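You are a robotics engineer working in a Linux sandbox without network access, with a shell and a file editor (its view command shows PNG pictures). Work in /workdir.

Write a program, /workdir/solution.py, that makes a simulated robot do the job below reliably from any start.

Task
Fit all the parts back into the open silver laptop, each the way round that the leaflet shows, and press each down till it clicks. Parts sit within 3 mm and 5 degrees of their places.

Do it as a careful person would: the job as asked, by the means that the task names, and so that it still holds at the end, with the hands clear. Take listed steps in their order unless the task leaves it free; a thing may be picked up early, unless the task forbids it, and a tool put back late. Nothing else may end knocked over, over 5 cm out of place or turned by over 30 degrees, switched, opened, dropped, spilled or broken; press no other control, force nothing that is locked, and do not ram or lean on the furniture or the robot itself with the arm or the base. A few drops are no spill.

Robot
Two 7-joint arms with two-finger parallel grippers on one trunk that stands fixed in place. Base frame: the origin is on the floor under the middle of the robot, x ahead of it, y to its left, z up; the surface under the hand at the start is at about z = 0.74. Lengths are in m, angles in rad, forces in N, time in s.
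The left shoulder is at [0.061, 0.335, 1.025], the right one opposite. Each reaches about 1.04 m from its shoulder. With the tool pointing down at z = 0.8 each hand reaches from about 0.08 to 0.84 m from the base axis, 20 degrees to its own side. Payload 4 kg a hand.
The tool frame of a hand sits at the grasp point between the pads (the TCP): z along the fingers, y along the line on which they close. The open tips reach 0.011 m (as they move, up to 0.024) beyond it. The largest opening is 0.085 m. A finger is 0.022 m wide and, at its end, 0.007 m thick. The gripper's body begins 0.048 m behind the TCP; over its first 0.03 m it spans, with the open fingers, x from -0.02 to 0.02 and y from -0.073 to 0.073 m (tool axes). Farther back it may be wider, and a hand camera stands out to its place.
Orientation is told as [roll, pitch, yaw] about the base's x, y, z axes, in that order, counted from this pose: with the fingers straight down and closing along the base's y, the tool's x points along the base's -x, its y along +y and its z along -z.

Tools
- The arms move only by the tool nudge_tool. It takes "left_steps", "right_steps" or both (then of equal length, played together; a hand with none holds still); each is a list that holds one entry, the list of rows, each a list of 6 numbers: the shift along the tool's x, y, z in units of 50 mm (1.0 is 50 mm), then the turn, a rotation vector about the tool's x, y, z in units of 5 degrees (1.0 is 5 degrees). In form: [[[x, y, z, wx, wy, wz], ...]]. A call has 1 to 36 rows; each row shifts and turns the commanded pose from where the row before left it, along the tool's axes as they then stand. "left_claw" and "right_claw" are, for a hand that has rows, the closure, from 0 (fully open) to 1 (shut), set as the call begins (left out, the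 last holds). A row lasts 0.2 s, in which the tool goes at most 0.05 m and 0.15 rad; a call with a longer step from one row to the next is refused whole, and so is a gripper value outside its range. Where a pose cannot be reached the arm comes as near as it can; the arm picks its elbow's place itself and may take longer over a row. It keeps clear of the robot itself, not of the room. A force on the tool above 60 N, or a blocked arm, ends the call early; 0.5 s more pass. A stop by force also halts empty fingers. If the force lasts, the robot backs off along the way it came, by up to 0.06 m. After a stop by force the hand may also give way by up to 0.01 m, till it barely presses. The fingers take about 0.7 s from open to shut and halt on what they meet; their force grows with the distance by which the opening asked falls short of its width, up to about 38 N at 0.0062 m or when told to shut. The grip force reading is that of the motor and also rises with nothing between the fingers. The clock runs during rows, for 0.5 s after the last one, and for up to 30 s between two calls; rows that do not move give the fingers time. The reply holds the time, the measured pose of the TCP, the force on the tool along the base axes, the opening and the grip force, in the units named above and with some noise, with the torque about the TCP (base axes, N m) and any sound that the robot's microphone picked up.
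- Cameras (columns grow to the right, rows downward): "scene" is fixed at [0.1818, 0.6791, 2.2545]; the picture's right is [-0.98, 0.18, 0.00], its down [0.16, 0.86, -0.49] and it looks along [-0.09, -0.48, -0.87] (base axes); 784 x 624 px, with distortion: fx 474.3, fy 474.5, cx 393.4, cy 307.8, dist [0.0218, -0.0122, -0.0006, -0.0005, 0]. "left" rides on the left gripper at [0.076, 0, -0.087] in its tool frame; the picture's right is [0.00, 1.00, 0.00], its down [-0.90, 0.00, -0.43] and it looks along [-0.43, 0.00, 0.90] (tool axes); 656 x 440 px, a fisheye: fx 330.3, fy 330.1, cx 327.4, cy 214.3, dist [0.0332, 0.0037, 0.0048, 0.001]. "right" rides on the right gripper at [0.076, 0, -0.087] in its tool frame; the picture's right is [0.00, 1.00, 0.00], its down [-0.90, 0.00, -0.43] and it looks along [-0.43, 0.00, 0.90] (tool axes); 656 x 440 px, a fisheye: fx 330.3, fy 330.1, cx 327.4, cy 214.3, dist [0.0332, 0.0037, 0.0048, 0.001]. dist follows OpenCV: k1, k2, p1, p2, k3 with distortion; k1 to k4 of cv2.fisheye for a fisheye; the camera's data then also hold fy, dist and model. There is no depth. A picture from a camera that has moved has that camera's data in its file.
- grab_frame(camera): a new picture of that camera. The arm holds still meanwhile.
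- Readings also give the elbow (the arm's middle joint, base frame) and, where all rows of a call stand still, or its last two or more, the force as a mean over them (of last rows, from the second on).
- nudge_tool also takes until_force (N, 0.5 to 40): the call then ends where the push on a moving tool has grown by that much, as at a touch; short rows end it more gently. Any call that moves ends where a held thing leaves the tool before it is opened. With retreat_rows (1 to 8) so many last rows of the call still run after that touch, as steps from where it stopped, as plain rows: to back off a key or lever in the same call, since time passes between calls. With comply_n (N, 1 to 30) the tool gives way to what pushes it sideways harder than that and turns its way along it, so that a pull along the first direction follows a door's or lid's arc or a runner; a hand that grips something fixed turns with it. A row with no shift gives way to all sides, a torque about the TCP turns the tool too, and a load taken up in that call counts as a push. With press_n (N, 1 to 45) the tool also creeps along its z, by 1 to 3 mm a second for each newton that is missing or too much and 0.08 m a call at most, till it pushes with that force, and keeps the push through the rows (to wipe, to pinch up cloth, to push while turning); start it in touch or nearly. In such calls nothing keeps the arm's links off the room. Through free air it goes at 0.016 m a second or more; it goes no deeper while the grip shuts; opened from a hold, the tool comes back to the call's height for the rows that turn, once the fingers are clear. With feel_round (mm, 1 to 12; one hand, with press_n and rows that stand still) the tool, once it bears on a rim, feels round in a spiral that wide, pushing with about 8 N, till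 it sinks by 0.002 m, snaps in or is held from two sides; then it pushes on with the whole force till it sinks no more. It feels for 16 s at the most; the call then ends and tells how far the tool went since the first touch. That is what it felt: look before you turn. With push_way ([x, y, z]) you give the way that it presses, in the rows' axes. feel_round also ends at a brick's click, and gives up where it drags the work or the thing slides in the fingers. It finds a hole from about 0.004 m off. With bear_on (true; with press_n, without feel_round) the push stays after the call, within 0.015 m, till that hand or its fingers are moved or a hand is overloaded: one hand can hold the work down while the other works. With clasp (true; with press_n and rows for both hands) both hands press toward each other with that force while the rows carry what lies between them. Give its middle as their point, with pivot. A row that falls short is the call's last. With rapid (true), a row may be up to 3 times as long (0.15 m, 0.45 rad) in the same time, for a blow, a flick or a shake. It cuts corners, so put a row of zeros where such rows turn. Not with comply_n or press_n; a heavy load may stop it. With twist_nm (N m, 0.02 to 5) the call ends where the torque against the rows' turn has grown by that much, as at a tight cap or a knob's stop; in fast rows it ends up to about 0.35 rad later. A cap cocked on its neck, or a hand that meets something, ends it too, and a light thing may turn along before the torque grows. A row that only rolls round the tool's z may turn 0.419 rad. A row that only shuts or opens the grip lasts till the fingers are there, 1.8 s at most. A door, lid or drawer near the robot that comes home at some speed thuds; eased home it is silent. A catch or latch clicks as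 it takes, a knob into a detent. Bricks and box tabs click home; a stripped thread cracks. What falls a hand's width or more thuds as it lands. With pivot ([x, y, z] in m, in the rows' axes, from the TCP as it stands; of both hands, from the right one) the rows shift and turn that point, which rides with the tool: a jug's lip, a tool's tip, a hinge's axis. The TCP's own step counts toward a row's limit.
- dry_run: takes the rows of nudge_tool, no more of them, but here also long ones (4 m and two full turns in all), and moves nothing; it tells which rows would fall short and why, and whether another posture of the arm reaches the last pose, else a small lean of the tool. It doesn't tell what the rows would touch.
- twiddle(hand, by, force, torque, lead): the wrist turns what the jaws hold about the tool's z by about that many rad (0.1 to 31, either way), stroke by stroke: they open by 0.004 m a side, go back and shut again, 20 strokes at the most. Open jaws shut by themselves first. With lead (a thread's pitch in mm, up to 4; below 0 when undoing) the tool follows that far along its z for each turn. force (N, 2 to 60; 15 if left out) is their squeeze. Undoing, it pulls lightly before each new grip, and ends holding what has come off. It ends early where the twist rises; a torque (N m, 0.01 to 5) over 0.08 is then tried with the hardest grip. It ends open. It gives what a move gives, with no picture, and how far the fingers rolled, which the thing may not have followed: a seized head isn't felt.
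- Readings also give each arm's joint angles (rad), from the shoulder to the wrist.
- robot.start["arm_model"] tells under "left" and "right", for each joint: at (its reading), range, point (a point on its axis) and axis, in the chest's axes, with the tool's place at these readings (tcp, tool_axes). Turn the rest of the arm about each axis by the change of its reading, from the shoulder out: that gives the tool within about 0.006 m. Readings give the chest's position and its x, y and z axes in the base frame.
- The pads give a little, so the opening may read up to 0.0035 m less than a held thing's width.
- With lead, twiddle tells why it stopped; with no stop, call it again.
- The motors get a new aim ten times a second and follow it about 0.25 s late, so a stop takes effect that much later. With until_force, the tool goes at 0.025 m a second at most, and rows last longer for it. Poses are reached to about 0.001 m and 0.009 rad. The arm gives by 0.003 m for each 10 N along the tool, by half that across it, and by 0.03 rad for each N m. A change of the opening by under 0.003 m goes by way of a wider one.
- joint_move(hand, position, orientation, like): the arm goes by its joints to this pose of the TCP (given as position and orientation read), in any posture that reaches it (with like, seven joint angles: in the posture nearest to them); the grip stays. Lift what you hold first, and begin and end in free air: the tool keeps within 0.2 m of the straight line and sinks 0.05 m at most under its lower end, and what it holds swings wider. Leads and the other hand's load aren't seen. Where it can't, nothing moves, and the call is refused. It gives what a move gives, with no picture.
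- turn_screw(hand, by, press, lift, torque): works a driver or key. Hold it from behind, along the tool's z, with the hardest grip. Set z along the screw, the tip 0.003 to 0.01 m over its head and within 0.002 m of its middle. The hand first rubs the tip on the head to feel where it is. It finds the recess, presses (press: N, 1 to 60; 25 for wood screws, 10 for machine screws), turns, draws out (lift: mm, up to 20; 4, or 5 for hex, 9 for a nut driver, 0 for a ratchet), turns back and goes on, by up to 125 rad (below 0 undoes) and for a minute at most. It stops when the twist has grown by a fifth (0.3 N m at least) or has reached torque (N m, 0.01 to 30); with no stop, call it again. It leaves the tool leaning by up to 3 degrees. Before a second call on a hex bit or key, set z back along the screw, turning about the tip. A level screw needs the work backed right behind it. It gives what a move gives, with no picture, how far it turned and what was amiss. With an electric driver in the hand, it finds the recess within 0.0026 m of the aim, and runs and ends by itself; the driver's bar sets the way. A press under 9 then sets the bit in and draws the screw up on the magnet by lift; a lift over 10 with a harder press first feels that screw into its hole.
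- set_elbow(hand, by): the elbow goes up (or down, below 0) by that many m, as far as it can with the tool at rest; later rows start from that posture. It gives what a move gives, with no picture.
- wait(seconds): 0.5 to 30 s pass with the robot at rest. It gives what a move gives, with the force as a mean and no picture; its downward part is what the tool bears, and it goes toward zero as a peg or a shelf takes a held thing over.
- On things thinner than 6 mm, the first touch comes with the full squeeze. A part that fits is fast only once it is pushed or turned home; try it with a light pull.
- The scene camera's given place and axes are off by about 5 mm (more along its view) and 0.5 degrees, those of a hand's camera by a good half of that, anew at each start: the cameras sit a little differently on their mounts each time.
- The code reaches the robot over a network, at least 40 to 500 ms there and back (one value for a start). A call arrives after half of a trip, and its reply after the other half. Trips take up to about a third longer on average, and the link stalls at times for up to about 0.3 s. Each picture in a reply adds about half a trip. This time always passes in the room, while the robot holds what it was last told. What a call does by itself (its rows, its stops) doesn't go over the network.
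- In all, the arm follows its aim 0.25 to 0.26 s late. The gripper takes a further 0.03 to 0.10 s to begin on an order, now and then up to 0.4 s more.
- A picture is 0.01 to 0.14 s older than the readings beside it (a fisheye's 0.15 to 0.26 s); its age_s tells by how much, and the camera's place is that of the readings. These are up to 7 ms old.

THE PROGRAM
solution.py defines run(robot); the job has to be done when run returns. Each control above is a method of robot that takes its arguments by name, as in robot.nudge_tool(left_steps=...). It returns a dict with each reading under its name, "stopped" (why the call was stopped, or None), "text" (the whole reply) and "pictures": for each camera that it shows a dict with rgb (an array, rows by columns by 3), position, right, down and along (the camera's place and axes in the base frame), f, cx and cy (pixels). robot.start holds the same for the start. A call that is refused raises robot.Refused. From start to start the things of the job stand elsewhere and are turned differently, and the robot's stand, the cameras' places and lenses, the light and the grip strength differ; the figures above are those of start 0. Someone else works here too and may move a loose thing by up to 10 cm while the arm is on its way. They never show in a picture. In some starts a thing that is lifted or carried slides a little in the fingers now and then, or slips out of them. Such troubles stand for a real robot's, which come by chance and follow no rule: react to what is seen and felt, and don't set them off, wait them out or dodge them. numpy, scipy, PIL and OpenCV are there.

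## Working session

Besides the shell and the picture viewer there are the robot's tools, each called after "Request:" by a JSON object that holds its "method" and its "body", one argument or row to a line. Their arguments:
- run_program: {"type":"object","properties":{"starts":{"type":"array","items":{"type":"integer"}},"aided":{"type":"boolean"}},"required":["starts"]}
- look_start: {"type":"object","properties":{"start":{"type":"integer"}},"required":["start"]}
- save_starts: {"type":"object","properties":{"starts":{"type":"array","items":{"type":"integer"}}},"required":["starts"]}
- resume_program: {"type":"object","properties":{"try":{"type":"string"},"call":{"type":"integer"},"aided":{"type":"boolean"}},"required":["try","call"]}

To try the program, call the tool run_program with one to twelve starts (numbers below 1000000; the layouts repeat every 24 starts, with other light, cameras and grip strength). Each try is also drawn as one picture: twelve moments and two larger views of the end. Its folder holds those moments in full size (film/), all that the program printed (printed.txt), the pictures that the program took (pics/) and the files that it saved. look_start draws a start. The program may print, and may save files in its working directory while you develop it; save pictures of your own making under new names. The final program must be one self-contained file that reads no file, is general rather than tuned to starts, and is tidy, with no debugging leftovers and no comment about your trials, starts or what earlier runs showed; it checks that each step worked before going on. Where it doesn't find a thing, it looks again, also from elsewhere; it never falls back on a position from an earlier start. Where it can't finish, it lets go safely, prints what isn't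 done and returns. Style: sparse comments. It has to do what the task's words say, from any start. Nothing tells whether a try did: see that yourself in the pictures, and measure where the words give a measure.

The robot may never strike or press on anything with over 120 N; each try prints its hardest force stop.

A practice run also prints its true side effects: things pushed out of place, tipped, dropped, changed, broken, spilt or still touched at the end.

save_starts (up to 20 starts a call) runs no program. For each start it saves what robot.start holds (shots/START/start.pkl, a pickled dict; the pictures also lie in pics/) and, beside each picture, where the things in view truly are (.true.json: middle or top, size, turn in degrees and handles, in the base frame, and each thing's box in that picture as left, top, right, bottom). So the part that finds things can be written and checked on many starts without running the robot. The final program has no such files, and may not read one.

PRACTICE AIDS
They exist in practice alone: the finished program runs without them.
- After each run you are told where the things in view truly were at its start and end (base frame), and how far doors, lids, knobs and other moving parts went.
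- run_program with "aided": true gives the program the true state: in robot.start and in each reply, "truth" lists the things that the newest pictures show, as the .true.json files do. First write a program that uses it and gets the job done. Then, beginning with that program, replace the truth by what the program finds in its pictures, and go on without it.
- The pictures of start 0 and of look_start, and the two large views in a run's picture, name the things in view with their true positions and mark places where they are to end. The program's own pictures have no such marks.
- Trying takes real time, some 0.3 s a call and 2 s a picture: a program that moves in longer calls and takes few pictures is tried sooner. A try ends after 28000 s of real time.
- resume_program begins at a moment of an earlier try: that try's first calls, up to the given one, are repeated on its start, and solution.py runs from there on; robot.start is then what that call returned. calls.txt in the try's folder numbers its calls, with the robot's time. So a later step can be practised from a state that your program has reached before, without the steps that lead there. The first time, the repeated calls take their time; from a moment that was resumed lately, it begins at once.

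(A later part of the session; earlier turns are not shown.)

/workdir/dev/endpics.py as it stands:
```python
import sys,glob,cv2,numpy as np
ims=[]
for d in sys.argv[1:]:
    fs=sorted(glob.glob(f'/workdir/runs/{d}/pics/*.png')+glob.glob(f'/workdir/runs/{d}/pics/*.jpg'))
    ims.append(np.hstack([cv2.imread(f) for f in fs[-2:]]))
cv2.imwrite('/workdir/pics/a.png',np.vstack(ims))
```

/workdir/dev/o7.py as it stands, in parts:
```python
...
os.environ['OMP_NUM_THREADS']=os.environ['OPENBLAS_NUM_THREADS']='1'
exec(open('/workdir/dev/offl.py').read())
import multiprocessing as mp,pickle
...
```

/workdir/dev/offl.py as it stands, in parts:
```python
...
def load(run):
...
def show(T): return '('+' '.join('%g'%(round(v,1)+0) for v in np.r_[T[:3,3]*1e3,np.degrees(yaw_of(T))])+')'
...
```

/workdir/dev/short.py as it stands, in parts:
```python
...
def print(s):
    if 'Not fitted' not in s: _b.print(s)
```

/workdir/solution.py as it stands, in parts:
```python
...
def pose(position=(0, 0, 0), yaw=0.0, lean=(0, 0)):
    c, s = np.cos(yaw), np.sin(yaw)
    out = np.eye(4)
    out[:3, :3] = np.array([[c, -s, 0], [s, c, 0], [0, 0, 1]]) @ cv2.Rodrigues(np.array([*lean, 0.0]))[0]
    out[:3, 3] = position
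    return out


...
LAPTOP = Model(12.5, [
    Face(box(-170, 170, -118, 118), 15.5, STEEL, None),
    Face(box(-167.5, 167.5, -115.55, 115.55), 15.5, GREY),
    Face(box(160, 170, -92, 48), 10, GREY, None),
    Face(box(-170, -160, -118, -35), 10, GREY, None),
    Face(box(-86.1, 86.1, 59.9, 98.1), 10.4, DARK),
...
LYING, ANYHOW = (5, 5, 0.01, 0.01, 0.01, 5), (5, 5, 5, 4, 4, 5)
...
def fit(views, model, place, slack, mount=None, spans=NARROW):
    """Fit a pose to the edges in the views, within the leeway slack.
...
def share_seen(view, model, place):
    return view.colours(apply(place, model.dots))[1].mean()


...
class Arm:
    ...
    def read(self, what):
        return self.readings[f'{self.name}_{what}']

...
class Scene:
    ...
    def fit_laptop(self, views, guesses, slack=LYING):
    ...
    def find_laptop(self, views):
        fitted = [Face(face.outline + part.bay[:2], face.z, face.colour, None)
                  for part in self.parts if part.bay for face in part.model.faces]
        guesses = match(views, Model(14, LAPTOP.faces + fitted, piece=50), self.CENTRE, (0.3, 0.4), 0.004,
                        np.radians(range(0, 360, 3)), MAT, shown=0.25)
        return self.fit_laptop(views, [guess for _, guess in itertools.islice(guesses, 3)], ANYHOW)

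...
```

Request:
{"method": "run_program", "body": {
  "starts": [600012,600013,600014,600015,600016,600017,600018,600019,600020,600021,600022,600023]
}}

```text
start 600012: the program ran to its end; ended at 564 s after 247 calls; force stops 0; side effects: none; picture: runs/049_start600012/film.png
truly, at the start (base frame, m): silver laptop middle [0.509, -0.01, 0.75], turned 10.0 degrees; blower fan middle [0.557, 0.192, 0.745], turned -116.0 degrees; copper heat pipe middle [0.688, 0.404, 0.744], turned -2.0 degrees; laptop ram board middle [0.685, -0.277, 0.756], turned -98.0 degrees; wifi module middle [0.772, -0.27, 0.756], turned -98.0 degrees; yellow clock cell middle [0.766, -0.318, 0.757], turned -98.0 degrees; slim disk middle [0.742, -0.165, 0.744], turned -87.0 degrees; blue port board middle [0.676, -0.356, 0.758], turned -98.0 degrees; charging board middle [0.759, -0.368, 0.76], turned -98.0 degrees; flat battery middle [0.868, 0.333, 0.745], turned -110.0 degrees; laptop speaker middle [0.781, 0.277, 0.745], turned 95.0 degrees; laptop speaker middle [0.409, 0.24, 0.745], turned -30.0 degrees; power module middle [0.593, 0.512, 0.766], turned -90.0 degrees; pink parts rest middle [0.718, -0.314, 0.747], turned -98.0 degrees; red ram stick middle [0.735, 0.508, 0.763], turned -90.0 degrees; finned heat sink middle [0.593, 0.59, 0.763], turned -90.0 degrees
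truly, at the end (base frame, m): silver laptop middle [0.509, -0.011, 0.75], turned 10.0 degrees; blower fan middle [0.412, -0.105, 0.756], turned 10.0 degrees; copper heat pipe middle [0.431, -0.077, 0.759], turned 10.0 degrees; laptop ram board middle [0.467, 0.008, 0.759], turned 10.0 degrees; wifi module middle [0.565, -0.064, 0.757], turned 9.0 degrees; yellow clock cell middle [0.611, -0.059, 0.756], turned -94.0 degrees; slim disk middle [0.587, 0.01, 0.756], turned 10.0 degrees; blue port board middle [0.664, -0.041, 0.758], turned 10.0 degrees; charging board middle [0.653, 0.034, 0.76], turned 10.0 degrees; flat battery middle [0.496, 0.067, 0.756], turned 10.0 degrees; laptop speaker middle [0.625, 0.096, 0.756], turned -170.0 degrees; laptop speaker middle [0.365, 0.052, 0.756], turned -171.0 degrees; cooler fan middle [0.573, 0.688, 0.753], turned -90.0 degrees; finned heat sink middle [0.593, 0.59, 0.763], turned -90.0 degrees; power module middle [0.593, 0.512, 0.766], turned -90.0 degrees; processor middle [0.653, 0.7, 0.756], turned -90.0 degrees
fan: the fingers did not close on it as they should
fan: stopped in row 17 (left hand): the held thing left the tool; the commanded pose is now the measured one
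disk: stopped in row 5 (right hand): the held thing left the tool; the commanded pose is now the measured one
battery: stopped in row 12 (left hand): the held thing left the tool; the commanded pose is now the measured one
All parts have clicked home.

start 600013: the program ran to its end; ended at 474 s after 198 calls; force stops 0; side effects: none; picture: runs/049_start600013/film.png
truly, at the start (base frame, m): silver laptop middle [0.626, 0.035, 0.75], turned -81.0 degrees; blower fan middle [0.468, 0.3, 0.745], turned -164.0 degrees; copper heat pipe middle [0.648, 0.375, 0.744], turned -93.0 degrees; laptop ram board middle [0.611, -0.243, 0.756], turned -111.0 degrees; wifi module middle [0.697, -0.258, 0.756], turned -111.0 degrees; yellow clock cell middle [0.68, -0.302, 0.757], turned -111.0 degrees; slim disk middle [0.299, -0.104, 0.744], turned 173.0 degrees; blue port board middle [0.584, -0.319, 0.758], turned -111.0 degrees; charging board middle [0.662, -0.349, 0.76], turned -111.0 degrees; flat battery middle [0.844, 0.377, 0.745], turned -56.0 degrees; laptop speaker middle [0.443, 0.381, 0.745], turned -164.0 degrees; laptop speaker middle [0.369, 0.137, 0.745], turned 36.0 degrees; power module middle [0.543, 0.512, 0.766], turned -90.0 degrees; red ram stick middle [0.685, 0.508, 0.763], turned -90.0 degrees; pink parts rest middle [0.635, -0.287, 0.747], turned -111.0 degrees; finned heat sink middle [0.543, 0.59, 0.763], turned -90.0 degrees
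truly, at the end (base frame, m): silver laptop middle [0.625, 0.035, 0.75], turned -81.0 degrees; blower fan middle [0.533, 0.134, 0.756], turned -81.0 degrees; copper heat pipe middle [0.56, 0.114, 0.759], turned -81.0 degrees; laptop ram board middle [0.645, 0.077, 0.759], turned -81.0 degrees; wifi module middle [0.571, -0.02, 0.757], turned -81.0 degrees; yellow clock cell middle [0.577, -0.066, 0.756], turned -110.0 degrees; slim disk middle [0.646, -0.043, 0.756], turned -81.0 degrees; blue port board middle [0.593, -0.119, 0.758], turned -81.0 degrees; charging board middle [0.669, -0.109, 0.76], turned -81.0 degrees; flat battery middle [0.703, 0.048, 0.756], turned -81.0 degrees; laptop speaker middle [0.731, -0.081, 0.756], turned -81.0 degrees; laptop speaker middle [0.689, 0.179, 0.756], turned -81.0 degrees; cooler fan middle [0.523, 0.688, 0.753], turned -90.0 degrees; finned heat sink middle [0.543, 0.59, 0.763], turned -90.0 degrees; power module middle [0.543, 0.512, 0.766], turned -90.0 degrees; processor middle [0.603, 0.7, 0.756], turned -90.0 degrees
All parts have clicked home.

start 600014: the program ran to its end; ended at 500 s after 196 calls; force stops 0; side effects: none; picture: runs/049_start600014/film.png
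truly, at the start (base frame, m): silver laptop middle [0.594, -0.088, 0.75], turned 91.0 degrees; blower fan middle [0.487, 0.148, 0.745], turned -140.0 degrees; copper heat pipe middle [0.654, 0.217, 0.744], turned -82.0 degrees; laptop ram board middle [0.547, -0.391, 0.756], turned -59.0 degrees; wifi module middle [0.611, -0.331, 0.756], turned -59.0 degrees; yellow clock cell middle [0.636, -0.372, 0.757], turned -59.0 degrees; slim disk middle [0.796, -0.401, 0.744], turned -67.0 degrees; blue port board middle [0.59, -0.458, 0.758], turned -59.0 degrees; charging board middle [0.662, -0.414, 0.76], turned -59.0 degrees; flat battery middle [0.688, 0.345, 0.745], turned 0.0 degrees; laptop speaker middle [0.781, 0.089, 0.745], turned -100.0 degrees; laptop speaker middle [0.54, 0.289, 0.745], turned -118.0 degrees; pink parts rest middle [0.596, -0.398, 0.747], turned -59.0 degrees; black video plug middle [0.675, -0.665, 0.745], turned -90.0 degrees; power module middle [0.593, 0.412, 0.766], turned -90.0 degrees
truly, at the end (base frame, m): silver laptop middle [0.526, -0.084, 0.75], turned 90.0 degrees; blower fan middle [0.603, -0.195, 0.756], turned 90.0 degrees; copper heat pipe middle [0.579, -0.172, 0.759], turned 91.0 degrees; laptop ram board middle [0.501, -0.122, 0.759], turned 90.0 degrees; wifi module middle [0.588, -0.037, 0.757], turned 90.0 degrees; yellow clock cell middle [0.59, 0.009, 0.756], turned -58.0 degrees; slim disk middle [0.518, -0.004, 0.756], turned 90.0 degrees; blue port board middle [0.581, 0.064, 0.758], turned 91.0 degrees; charging board middle [0.505, 0.065, 0.76], turned 91.0 degrees; flat battery middle [0.447, -0.084, 0.756], turned 90.0 degrees; laptop speaker middle [0.439, 0.048, 0.756], turned -89.0 degrees; laptop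 speaker middle [0.442, -0.216, 0.756], turned -90.0 degrees; cooler fan middle [0.573, 0.588, 0.753], turned -90.0 degrees; finned heat sink middle [0.593, 0.49, 0.763], turned -90.0 degrees; processor middle [0.653, 0.6, 0.756], turned -90.0 degrees; power module middle [0.593, 0.412, 0.766], turned -90.0 degrees
battery: it slipped out of the fingers
All parts have clicked home.

start 600015: the program ran to its end; ended at 519 s after 204 calls; force stops 0; side effects: none; picture: runs/049_start600015/film.png
truly, at the start (base frame, m): silver laptop middle [0.636, 0.021, 0.75], turned -86.0 degrees; blower fan middle [0.557, 0.393, 0.745], turned -93.0 degrees; copper heat pipe middle [0.364, 0.096, 0.744], turned -84.0 degrees; laptop ram board middle [0.574, -0.288, 0.756], turned -79.0 degrees; wifi module middle [0.655, -0.254, 0.756], turned -79.0 degrees; yellow clock cell middle [0.664, -0.301, 0.757], turned -79.0 degrees; slim disk middle [0.454, -0.084, 0.744], turned -69.0 degrees; blue port board middle [0.591, -0.366, 0.758], turned -79.0 degrees; charging board middle [0.673, -0.351, 0.76], turned -79.0 degrees; flat battery middle [0.83, 0.265, 0.745], turned 101.0 degrees; laptop speaker middle [0.586, 0.286, 0.745], turned 77.0 degrees; laptop speaker middle [0.482, 0.316, 0.745], turned 109.0 degrees; pink parts rest middle [0.617, -0.312, 0.747], turned -79.0 degrees; power module middle [0.543, 0.512, 0.766], turned -90.0 degrees; black video plug middle [0.625, -0.565, 0.745], turned -90.0 degrees
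truly, at the end (base frame, m): silver laptop middle [0.636, 0.022, 0.75], turned -86.0 degrees; blower fan middle [0.552, 0.128, 0.756], turned -86.0 degrees; copper heat pipe middle [0.578, 0.106, 0.759], turned -86.0 degrees; laptop ram board middle [0.659, 0.061, 0.759], turned -86.0 degrees; wifi module middle [0.577, -0.028, 0.757], turned -86.0 degrees; yellow clock cell middle [0.578, -0.074, 0.756], turned -79.0 degrees; slim disk middle [0.649, -0.058, 0.756], turned -86.0 degrees; blue port board middle [0.59, -0.129, 0.758], turned -86.0 degrees; charging board middle [0.666, -0.126, 0.76], turned -86.0 degrees; flat battery middle [0.715, 0.027, 0.756], turned -86.0 degrees; laptop speaker middle [0.73, -0.104, 0.756], turned -86.0 degrees; laptop speaker middle [0.713, 0.159, 0.756], turned -86.0 degrees; finned heat sink middle [0.543, 0.59, 0.763], turned -90.0 degrees; power module middle [0.543, 0.512, 0.766], turned -90.0 degrees; processor middle [0.603, 0.7, 0.756], turned -90.0 degrees; card rack middle [0.623, 0.612, 0.747], turned -90.0 degrees
All parts have clicked home.

start 600016: the program ran to its end; ended at 499 s after 188 calls; force stops 0; side effects: none; picture: runs/049_start600016/film.png
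truly, at the start (base frame, m): silver laptop middle [0.552, -0.041, 0.75], turned 7.0 degrees; blower fan middle [0.924, 0.175, 0.745], turned -1.0 degrees; copper heat pipe middle [0.62, 0.216, 0.744], turned 161.0 degrees; laptop ram board middle [0.54, -0.3, 0.756], turned -103.0 degrees; wifi module middle [0.627, -0.301, 0.756], turned -103.0 degrees; yellow clock cell middle [0.617, -0.347, 0.757], turned -103.0 degrees; slim disk middle [0.762, -0.489, 0.744], turned 166.0 degrees; blue port board middle [0.524, -0.378, 0.758], turned -103.0 degrees; charging board middle [0.606, -0.396, 0.76], turned -103.0 degrees; flat battery middle [0.76, 0.216, 0.745], turned -94.0 degrees; laptop speaker middle [0.429, 0.266, 0.745], turned 133.0 degrees; laptop speaker middle [0.451, 0.182, 0.745], turned 6.0 degrees; pink parts rest middle [0.57, -0.339, 0.747], turned -103.0 degrees; black video plug middle [0.625, -0.665, 0.745], turned -90.0 degrees; leaflet middle [0.867, -0.134, 0.873], turned -86.0 degrees
truly, at the end (base frame, m): silver laptop middle [0.552, -0.041, 0.75], turned 7.0 degrees; blower fan middle [0.451, -0.131, 0.756], turned 8.0 degrees; copper heat pipe middle [0.471, -0.104, 0.759], turned 7.0 degrees; laptop ram board middle [0.511, -0.02, 0.759], turned 8.0 degrees; wifi module middle [0.606, -0.097, 0.757], turned 8.0 degrees; yellow clock cell middle [0.652, -0.093, 0.756], turned -101.0 degrees; slim disk middle [0.631, -0.023, 0.756], turned 7.0 degrees; blue port board middle [0.705, -0.078, 0.758], turned 7.0 degrees; charging board middle [0.697, -0.002, 0.76], turned 7.0 degrees; flat battery middle [0.542, 0.037, 0.756], turned 8.0 degrees; laptop speaker middle [0.672, 0.061, 0.756], turned -173.0 degrees; cooler fan middle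 [0.523, 0.588, 0.753], turned -90.0 degrees; finned heat sink middle [0.543, 0.49, 0.763], turned -90.0 degrees; processor middle [0.603, 0.6, 0.756], turned -90.0 degrees; power module middle [0.543, 0.412, 0.766], turned -90.0 degrees; black video plug middle [0.625, -0.665, 0.745], turned -90.0 degrees
All parts have clicked home.

start 600017: the program ran to its end; ended at 447 s after 190 calls; force stops 0; side effects: none; picture: runs/049_start600017/film.png
truly, at the start (base frame, m): silver laptop middle [0.521, 0.017, 0.75], turned -162.0 degrees; blower fan middle [0.664, 0.338, 0.745], turned 174.0 degrees; copper heat pipe middle [0.461, 0.297, 0.744], turned -79.0 degrees; laptop ram board middle [0.558, -0.246, 0.756], turned -113.0 degrees; wifi module middle [0.644, -0.263, 0.756], turned -113.0 degrees; yellow clock cell middle [0.625, -0.307, 0.757], turned -113.0 degrees; slim disk middle [0.894, -0.248, 0.744], turned -113.0 degrees; blue port board middle [0.528, -0.32, 0.758], turned -113.0 degrees; charging board middle [0.606, -0.353, 0.76], turned -113.0 degrees; flat battery middle [0.766, 0.423, 0.745], turned -177.0 degrees; laptop speaker middle [0.581, 0.312, 0.745], turned -58.0 degrees; laptop speaker middle [0.596, 0.23, 0.745], turned -122.0 degrees; pink parts rest middle [0.58, -0.29, 0.747], turned -113.0 degrees
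truly, at the end (base frame, m): silver laptop middle [0.521, 0.018, 0.75], turned -163.0 degrees; blower fan middle [0.605, 0.124, 0.756], turned -163.0 degrees; copper heat pipe middle [0.59, 0.094, 0.759], turned -162.0 degrees; laptop ram board middle [0.565, 0.004, 0.759], turned -163.0 degrees; wifi module middle [0.459, 0.063, 0.757], turned -163.0 degrees; yellow clock cell middle [0.414, 0.051, 0.756], turned -112.0 degrees; slim disk middle [0.447, -0.014, 0.756], turned -163.0 degrees; blue port board middle [0.364, 0.027, 0.758], turned -163.0 degrees; charging board middle [0.385, -0.046, 0.76], turned -163.0 degrees; flat battery middle [0.545, -0.058, 0.756], turned -162.0 degrees; laptop speaker middle [0.421, -0.104, 0.756], turned 17.0 degrees; laptop speaker middle [0.673, -0.025, 0.756], turned 17.0 degrees; cooler fan middle [0.573, 0.688, 0.753], turned -90.0 degrees; finned heat sink middle [0.593, 0.59, 0.763], turned -90.0 degrees; power module middle [0.593, 0.512, 0.766], turned -90.0 degrees; processor middle [0.653, 0.7, 0.756], turned -90.0 degrees
All parts have clicked home.

start 600018: the program ran to its end; ended at 446 s after 184 calls; force stops 0; side effects: none; picture: runs/049_start600018/film.png
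truly, at the start (base frame, m): silver laptop middle [0.564, 0.023, 0.75], turned 176.0 degrees; blower fan middle [0.579, 0.226, 0.745], turned -86.0 degrees; copper heat pipe middle [0.603, 0.394, 0.744], turned -73.0 degrees; laptop ram board middle [0.448, -0.229, 0.756], turned -56.0 degrees; wifi module middle [0.51, -0.166, 0.756], turned -56.0 degrees; yellow clock cell middle [0.536, -0.206, 0.757], turned -56.0 degrees; slim disk middle [0.767, -0.235, 0.744], turned -24.0 degrees; blue port board middle [0.494, -0.294, 0.758], turned -56.0 degrees; charging board middle [0.564, -0.248, 0.76], turned -56.0 degrees; flat battery middle [0.742, 0.391, 0.745], turned -86.0 degrees; laptop speaker middle [0.447, 0.286, 0.745], turned 61.0 degrees; laptop speaker middle [0.855, 0.372, 0.745], turned 147.0 degrees; pink parts rest middle [0.498, -0.234, 0.747], turned -56.0 degrees; power module middle [0.543, 0.562, 0.766], turned -90.0 degrees; black video plug middle [0.625, -0.515, 0.745], turned -90.0 degrees
truly, at the end (base frame, m): silver laptop middle [0.564, 0.023, 0.75], turned 176.0 degrees; blower fan middle [0.682, 0.091, 0.756], turned 176.0 degrees; copper heat pipe middle [0.656, 0.068, 0.759], turned 176.0 degrees; laptop ram board middle [0.6, -0.005, 0.759], turned 176.0 degrees; wifi module middle [0.523, 0.089, 0.757], turned 175.0 degrees; yellow clock cell middle [0.477, 0.094, 0.756], turned -56.0 degrees; slim disk middle [0.484, 0.021, 0.756], turned 176.0 degrees; blue port board middle [0.422, 0.09, 0.758], turned 176.0 degrees; charging board middle [0.414, 0.015, 0.76], turned 176.0 degrees; flat battery middle [0.558, -0.055, 0.756], turned 176.0 degrees; laptop speaker middle [0.426, -0.052, 0.756], turned 176.0 degrees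; laptop speaker middle [0.689, -0.072, 0.756], turned 176.0 degrees; finned heat sink middle [0.543, 0.64, 0.763], turned -90.0 degrees; power module middle [0.543, 0.562, 0.766], turned -90.0 degrees; cooler fan middle [0.523, 0.738, 0.753], turned -90.0 degrees; processor middle [0.603, 0.75, 0.756], turned -90.0 degrees
All parts have clicked home.

start 600019: the program ran to its end; ended at 518 s after 193 calls; force stops 0; side effects: none; picture: runs/049_start600019/film.png
truly, at the start (base frame, m): silver laptop middle [0.552, -0.069, 0.75], turned 177.0 degrees; blower fan middle [0.46, 0.14, 0.745], turned 105.0 degrees; copper heat pipe middle [0.588, 0.187, 0.744], turned 177.0 degrees; laptop ram board middle [0.481, -0.294, 0.756], turned -103.0 degrees; wifi module middle [0.569, -0.296, 0.756], turned -103.0 degrees; yellow clock cell middle [0.558, -0.343, 0.757], turned -103.0 degrees; slim disk middle [0.717, -0.34, 0.744], turned 29.0 degrees; blue port board middle [0.465, -0.372, 0.758], turned -103.0 degrees; charging board middle [0.546, -0.391, 0.76], turned -103.0 degrees; flat battery middle [0.81, 0.328, 0.745], turned -88.0 degrees; laptop speaker middle [0.667, 0.408, 0.745], turned 7.0 degrees; laptop speaker middle [0.484, 0.332, 0.745], turned -179.0 degrees; pink parts rest middle [0.511, -0.334, 0.747], turned -103.0 degrees
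truly, at the end (base frame, m): silver laptop middle [0.552, -0.069, 0.75], turned 177.0 degrees; blower fan middle [0.667, 0.001, 0.756], turned 178.0 degrees; copper heat pipe middle [0.643, -0.021, 0.759], turned 177.0 degrees; laptop ram board middle [0.589, -0.097, 0.759], turned 177.0 degrees; wifi module middle [0.509, -0.005, 0.757], turned 177.0 degrees; yellow clock cell middle [0.463, -0.001, 0.756], turned -104.0 degrees; slim disk middle [0.472, -0.074, 0.756], turned 177.0 degrees; blue port board middle [0.407, -0.007, 0.758], turned 178.0 degrees; charging board middle [0.402, -0.083, 0.76], turned 178.0 degrees; flat battery middle [0.548, -0.148, 0.756], turned 177.0 degrees; laptop speaker middle [0.68, -0.161, 0.756], turned -3.0 degrees; laptop speaker middle [0.416, -0.149, 0.756], turned 177.0 degrees; cooler fan middle [0.523, 0.638, 0.753], turned -90.0 degrees; finned heat sink middle [0.543, 0.54, 0.763], turned -90.0 degrees; power module middle [0.543, 0.462, 0.766], turned -90.0 degrees; processor middle [0.603, 0.65, 0.756], turned -90.0 degrees
All parts have clicked home.

start 600020: the program ran to its end; ended at 495 s after 225 calls; force stops 0; side effects: none; picture: runs/049_start600020/film.png
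truly, at the start (base frame, m): silver laptop middle [0.503, 0.036, 0.75], turned -83.0 degrees; blower fan middle [0.434, 0.408, 0.745], turned -175.0 degrees; copper heat pipe middle [0.64, 0.334, 0.744], turned -96.0 degrees; laptop ram board middle [0.521, -0.288, 0.756], turned -72.0 degrees; wifi module middle [0.596, -0.244, 0.756], turned -72.0 degrees; yellow clock cell middle [0.612, -0.289, 0.757], turned -72.0 degrees; slim disk middle [0.869, -0.328, 0.744], turned 28.0 degrees; blue port board middle [0.548, -0.363, 0.758], turned -72.0 degrees; charging board middle [0.627, -0.337, 0.76], turned -72.0 degrees; flat battery middle [0.748, 0.34, 0.745], turned -94.0 degrees; laptop speaker middle [0.894, 0.28, 0.745], turned 130.0 degrees; laptop speaker middle [0.439, 0.291, 0.745], turned -39.0 degrees; pink parts rest middle [0.567, -0.306, 0.747], turned -72.0 degrees; leaflet middle [0.814, -0.011, 0.873], turned -90.0 degrees; black video plug middle [0.625, -0.565, 0.745], turned -90.0 degrees
truly, at the end (base frame, m): silver laptop middle [0.503, 0.036, 0.75], turned -83.0 degrees; blower fan middle [0.413, 0.138, 0.756], turned -83.0 degrees; copper heat pipe middle [0.44, 0.117, 0.759], turned -83.0 degrees; laptop ram board middle [0.524, 0.077, 0.759], turned -83.0 degrees; wifi module middle [0.447, -0.017, 0.757], turned -83.0 degrees; yellow clock cell middle [0.451, -0.063, 0.756], turned -72.0 degrees; slim disk middle [0.52, -0.042, 0.756], turned -83.0 degrees; blue port board middle [0.465, -0.117, 0.758], turned -83.0 degrees; charging board middle [0.541, -0.109, 0.76], turned -83.0 degrees; flat battery middle [0.581, 0.046, 0.756], turned -83.0 degrees; laptop speaker middle [0.604, -0.084, 0.756], turned 97.0 degrees; laptop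 speaker middle [0.572, 0.178, 0.756], turned 97.0 degrees; cooler fan middle [0.523, 0.688, 0.753], turned -90.0 degrees; finned heat sink middle [0.543, 0.59, 0.763], turned -90.0 degrees; power module middle [0.543, 0.512, 0.766], turned -90.0 degrees; processor middle [0.603, 0.7, 0.756], turned -90.0 degrees
fan: stopped in row 9 (left hand): the held thing left the tool; the commanded pose is now the measured one
speaker: stopped in row 8 (left hand): the held thing left the tool; the commanded pose is now the measured one
All parts have clicked home.

start 600021: the program ran to its end; ended at 452 s after 181 calls; force stops 0; side effects: none; picture: runs/049_start600021/film.png
truly, at the start (base frame, m): silver laptop middle [0.585, -0.028, 0.75], turned -89.0 degrees; blower fan middle [0.812, 0.262, 0.745], turned -8.0 degrees; copper heat pipe middle [0.627, 0.303, 0.744], turned -103.0 degrees; laptop ram board middle [0.527, -0.303, 0.756], turned -110.0 degrees; wifi module middle [0.614, -0.316, 0.756], turned -110.0 degrees; yellow clock cell middle [0.598, -0.361, 0.757], turned -110.0 degrees; slim disk middle [0.726, -0.406, 0.744], turned 55.0 degrees; blue port board middle [0.502, -0.379, 0.758], turned -110.0 degrees; charging board middle [0.58, -0.408, 0.76], turned -110.0 degrees; flat battery middle [0.447, 0.304, 0.745], turned 1.0 degrees; laptop speaker middle [0.376, -0.037, 0.745], turned 122.0 degrees; laptop speaker middle [0.558, 0.179, 0.745], turned -160.0 degrees; pink parts rest middle [0.552, -0.347, 0.747], turned -110.0 degrees; black video plug middle [0.625, -0.615, 0.745], turned -90.0 degrees
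truly, at the end (base frame, m): silver laptop middle [0.585, -0.028, 0.75], turned -89.0 degrees; blower fan middle [0.507, 0.083, 0.756], turned -89.0 degrees; copper heat pipe middle [0.532, 0.059, 0.759], turned -89.0 degrees; laptop ram board middle [0.611, 0.01, 0.759], turned -89.0 degrees; wifi module middle [0.524, -0.075, 0.757], turned -90.0 degrees; yellow clock cell middle [0.523, -0.121, 0.756], turned -112.0 degrees; slim disk middle [0.595, -0.108, 0.756], turned -89.0 degrees; blue port board middle [0.532, -0.176, 0.758], turned -89.0 degrees; charging board middle [0.608, -0.177, 0.76], turned -89.0 degrees; flat battery middle [0.664, -0.027, 0.756], turned -89.0 degrees; laptop speaker middle [0.669, 0.105, 0.756], turned -89.0 degrees; laptop speaker middle [0.674, -0.159, 0.756], turned 91.0 degrees; cooler fan middle [0.523, 0.638, 0.753], turned -90.0 degrees; finned heat sink middle [0.543, 0.54, 0.763], turned -90.0 degrees; power module middle [0.543, 0.462, 0.766], turned -90.0 degrees; processor middle [0.603, 0.65, 0.756], turned -90.0 degrees
All parts have clicked home.

start 600022: the program ran to its end; ended at 449 s after 184 calls; force stops 0; side effects: none; picture: runs/049_start600022/film.png
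truly, at the start (base frame, m): silver laptop middle [0.636, -0.1, 0.75], turned 0.0 degrees; blower fan middle [0.43, 0.172, 0.745], turned -62.0 degrees; copper heat pipe middle [0.628, 0.206, 0.744], turned -85.0 degrees; laptop ram board middle [0.556, -0.389, 0.756], turned -64.0 degrees; wifi module middle [0.625, -0.336, 0.756], turned -64.0 degrees; yellow clock cell middle [0.646, -0.379, 0.757], turned -64.0 degrees; slim disk middle [0.781, -0.306, 0.744], turned -80.0 degrees; blue port board middle [0.592, -0.461, 0.758], turned -64.0 degrees; charging board middle [0.668, -0.424, 0.76], turned -64.0 degrees; flat battery middle [0.792, 0.257, 0.745], turned -87.0 degrees; laptop speaker middle [0.579, 0.096, 0.745], turned 10.0 degrees; laptop speaker middle [0.621, 0.325, 0.745], turned 80.0 degrees; pink parts rest middle [0.604, -0.402, 0.747], turned -64.0 degrees; power module middle [0.593, 0.412, 0.766], turned -90.0 degrees; red ram stick middle [0.735, 0.408, 0.763], turned -90.0 degrees
truly, at the end (base frame, m): silver laptop middle [0.636, -0.1, 0.75], turned 0.0 degrees; blower fan middle [0.525, -0.176, 0.756], turned 0.0 degrees; copper heat pipe middle [0.548, -0.152, 0.759], turned 0.0 degrees; laptop ram board middle [0.598, -0.074, 0.759], turned 0.0 degrees; wifi module middle [0.683, -0.162, 0.757], turned 0.0 degrees; yellow clock cell middle [0.729, -0.164, 0.756], turned -65.0 degrees; slim disk middle [0.716, -0.092, 0.756], turned 0.0 degrees; blue port board middle [0.784, -0.155, 0.758], turned 0.0 degrees; charging board middle [0.785, -0.079, 0.76], turned 0.0 degrees; flat battery middle [0.636, -0.021, 0.756], turned 0.0 degrees; laptop speaker middle [0.504, -0.014, 0.756], turned 0.0 degrees; laptop speaker middle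 [0.768, -0.013, 0.756], turned -180.0 degrees; cooler fan middle [0.573, 0.588, 0.753], turned -90.0 degrees; finned heat sink middle [0.593, 0.49, 0.763], turned -90.0 degrees; processor middle [0.653, 0.6, 0.756], turned -90.0 degrees; power module middle [0.593, 0.412, 0.766], turned -90.0 degrees
All parts have clicked home.

start 600023: the program ran to its end; ended at 510 s after 215 calls; force stops 0; side effects: none; picture: runs/049_start600023/film.png
truly, at the start (base frame, m): silver laptop middle [0.512, 0.079, 0.75], turned 25.0 degrees; blower fan middle [0.576, 0.359, 0.745], turned 76.0 degrees; copper heat pipe middle [0.689, 0.392, 0.744], turned -90.0 degrees; laptop ram board middle [0.57, -0.189, 0.756], turned -91.0 degrees; wifi module middle [0.656, -0.172, 0.756], turned -91.0 degrees; yellow clock cell middle [0.656, -0.22, 0.757], turned -91.0 degrees; slim disk middle [0.785, -0.29, 0.744], turned -161.0 degrees; blue port board middle [0.571, -0.269, 0.758], turned -91.0 degrees; charging board middle [0.655, -0.27, 0.76], turned -91.0 degrees; flat battery middle [0.861, 0.353, 0.745], turned 15.0 degrees; laptop speaker middle [0.548, 0.461, 0.745], turned 8.0 degrees; laptop speaker middle [0.488, 0.349, 0.745], turned -178.0 degrees; pink parts rest middle [0.608, -0.221, 0.747], turned -91.0 degrees
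truly, at the end (base frame, m): silver laptop middle [0.512, 0.079, 0.75], turned 25.0 degrees; blower fan middle [0.443, -0.037, 0.756], turned 25.0 degrees; copper heat pipe middle [0.454, -0.006, 0.759], turned 25.0 degrees; laptop ram board middle [0.467, 0.086, 0.759], turned 24.0 degrees; wifi module middle [0.58, 0.042, 0.757], turned 24.0 degrees; yellow clock cell middle [0.623, 0.059, 0.756], turned -89.0 degrees; slim disk middle [0.582, 0.12, 0.756], turned 25.0 degrees; blue port board middle [0.669, 0.09, 0.758], turned 25.0 degrees; charging board middle [0.639, 0.159, 0.76], turned 25.0 degrees; flat battery middle [0.479, 0.15, 0.756], turned 25.0 degrees; laptop speaker middle [0.596, 0.212, 0.756], turned 25.0 degrees; laptop speaker middle [0.356, 0.101, 0.756], turned -155.0 degrees; finned heat sink middle [0.593, 0.64, 0.763], turned -90.0 degrees; power module middle [0.593, 0.562, 0.766], turned -90.0 degrees; cooler fan middle [0.573, 0.738, 0.753], turned -90.0 degrees; processor middle [0.653, 0.75, 0.756], turned -90.0 degrees
heat pipe: the fingers did not close on it as they should
All parts have clicked home.
```

```bash
cd /workdir && cat > dev/o8.py <<'E'
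exec(open('/workdir/dev/offl.py').read())
D={14:"526 -84 603 -195 579 -172 501 -122 588 -37 590 9 518 -4 581 64 505 65 447 -84 439 48 442 -216",
15:"636 22 552 128 578 106 659 61 577 -28 578 -74 649 -58 590 -129 666 -126 715 27 730 -104 713 159",
16:"552 -41 451 -131 471 -104 511 -20 606 -97 652 -93 631 -23 705 -78 697 -2 542 37 672 61",
17:"521 18 605 124 590 94 565 4 459 63 414 51 447 -14 364 27 385 -46 545 -58 421 -104 673 -25",
18:"564 23 682 91 656 68 600 -5 523 89 477 94 484 21 422 90 414 15 558 -55 426 -52 689 -72",
19:"552 -69 667 1 643 -21 589 -97 509 -5 463 -1 472 -74 407 -7 402 -83 548 -148 416 -149 680 -161",
20:"503 36 413 138 440 117 524 77 447 -17 451 -63 520 -42 465 -117 541 -109 581 46 604 -84 572 178",
21:"585 -28 507 83 532 59 611 10 524 -75 523 -121 595 -108 532 -176 608 -177 664 -27 674 -159 669 105",
22:"636 -100 525 -176 548 -152 598 -74 683 -162 729 -164 716 -92 784 -155 785 -79 636 -21 768 -13 504 -14",
23:"512 79 443 -37 454 -6 467 86 580 42 623 59 582 120 669 90 639 159 479 150 596 212 356 101"}
B=np.array([0,-112-76j,-88.5-52j,-38+26j,46-62j,92-64j,80+8j,147-56j,149+20j,79j,132+86j,-132+86j])
out=[]
for k,s in D.items():
    p=np.array(s.split(),float).view(complex); p=p-p[0]; b=B[:len(p)]; r=(p*b.conj()).sum(); out.append(round(abs(p-b*r/abs(r)).max(),1))
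print('worst offset mm',*out)
sc,views,fs,view=load('049_start600014')
for f in fs[9:]:
    v=view(f); old=sc.laptop.copy()
    if share_seen(v,LAPTOP,old)>0.3 and (sc.fit_laptop([v],[old]) or sc.find_laptop([v])): print(v.name[:5],show(sc.laptop),end='; ')
    if sc.laptop[0,3]<0.54: break
print([ (os.path.basename(g),show(view(g).hand)) for g in fs[fs.index(f)-3:fs.index(f)+1]])
E
python dev/o8.py; md5sum solution.py runs/049_start600023/solution.py runs/048_start123458/solution.py; cat runs/04[89]_*/printed.txt | sed -E 's/^[a-z ]+: //; s/stopped in row [0-9]+ \([a-z ]+\): //' | cut -c1-50 | sort | uniq -c; echo tries with slips: $(grep -lE "slipped|left the tool" runs/04[89]_*/printed.txt | wc -l); python dev/endpics.py 048_start123458 048_start600009 049_start600016; python -c "
import cv2; cv2.imwrite('pics/a.png',cv2.resize(cv2.imread('pics/a.png'),None,fx=.6,fy=.6,interpolation=cv2.INTER_AREA))"
```

```text
worst offset mm 1.2 1.0 0.7 0.7 0.9 1.0 0.9 0.9 0.8 0.9
031_l (594.2 -88.3 740 90.8); 033_l (594.2 -88.4 740 90.6); 036_l (594.2 -88.4 740 90.7); 109_r (527.2 -84.5 740 90.4); [('085_right.png', '(546.3 -390.6 815.7 -58.4)'), ('093_right.png', '(502.1 -122.6 813.4 90.9)'), ('103_right.png', '(634.1 -372.9 817.1 90.6)'), ('109_right.png', '(591.2 9 817.7 90.3)')]
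b76d0eeb32b3a0225e123bb3b041746f  solution.py
b76d0eeb32b3a0225e123bb3b041746f  runs/049_start600023/solution.py
b76d0eeb32b3a0225e123bb3b041746f  runs/048_start123458/solution.py
     24 All parts have clicked home.
      1 it slipped out of the fingers
      2 the fingers did not close on it as they should
      8 the held thing left the tool; the commanded pose i
tries with slips: 6
```

View /workdir/pics/a.png

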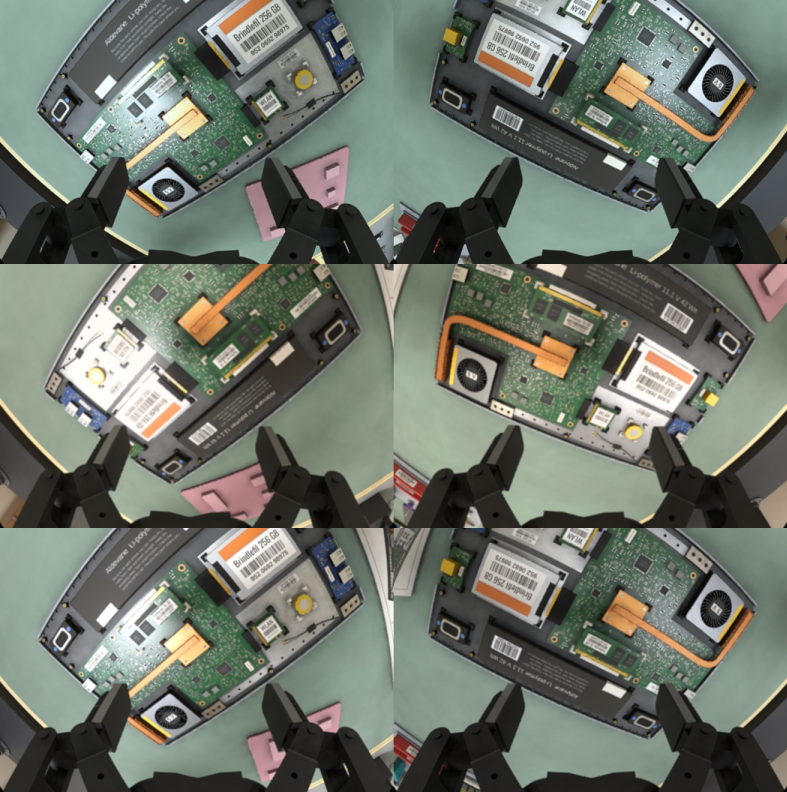

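```bash
cd /workdir && cat > dev/o9.py <<'E'
exec(open('/workdir/dev/offl.py').read())
sc,views,fs,view=load('049_start600014')
A,B=sc.laptop,pose((.526,-.084,.74),np.radians(90.4))
for f in fs[11:16]:
    v=view(f); print(v.name[:5],'hand',show(v.hand),'old %.2f new %.2f'%tuple(fit([v],LAPTOP,p,LYING)[1] if share_seen(v,LAPTOP,p)>.05 else -1 for p in (A,B)))
E
python dev/o9.py; rm -rf __pycache__; grep -nE "start [0-9]|trial|debug|TODO|open\(" solution.py
```

```text
036_l hand (550.5 -91.7 861.4 -134.4) old 0.93 new 0.18
041_r hand (483.6 147.4 816.6 -49.4) old 0.15 new 0.79
048_r hand (671.2 -201.1 815.4 -179.1) old 0.21 new 0.64
051_r hand (575.3 -89.1 852.5 180) old 0.19 new 0.68
053_r hand (605.5 -197.2 816.9 -179.9) old 0.18 new 0.71
```

```bash
cd /workdir && md5sum solution.py && python3 -c "import ast;ast.parse(open('solution.py').read());print('parses')" && grep -nE "open\(|imread|imwrite|pickle|np\.load|np\.save|truth" solution.py | head
```

```text
b76d0eeb32b3a0225e123bb3b041746f  solution.py
parses
```

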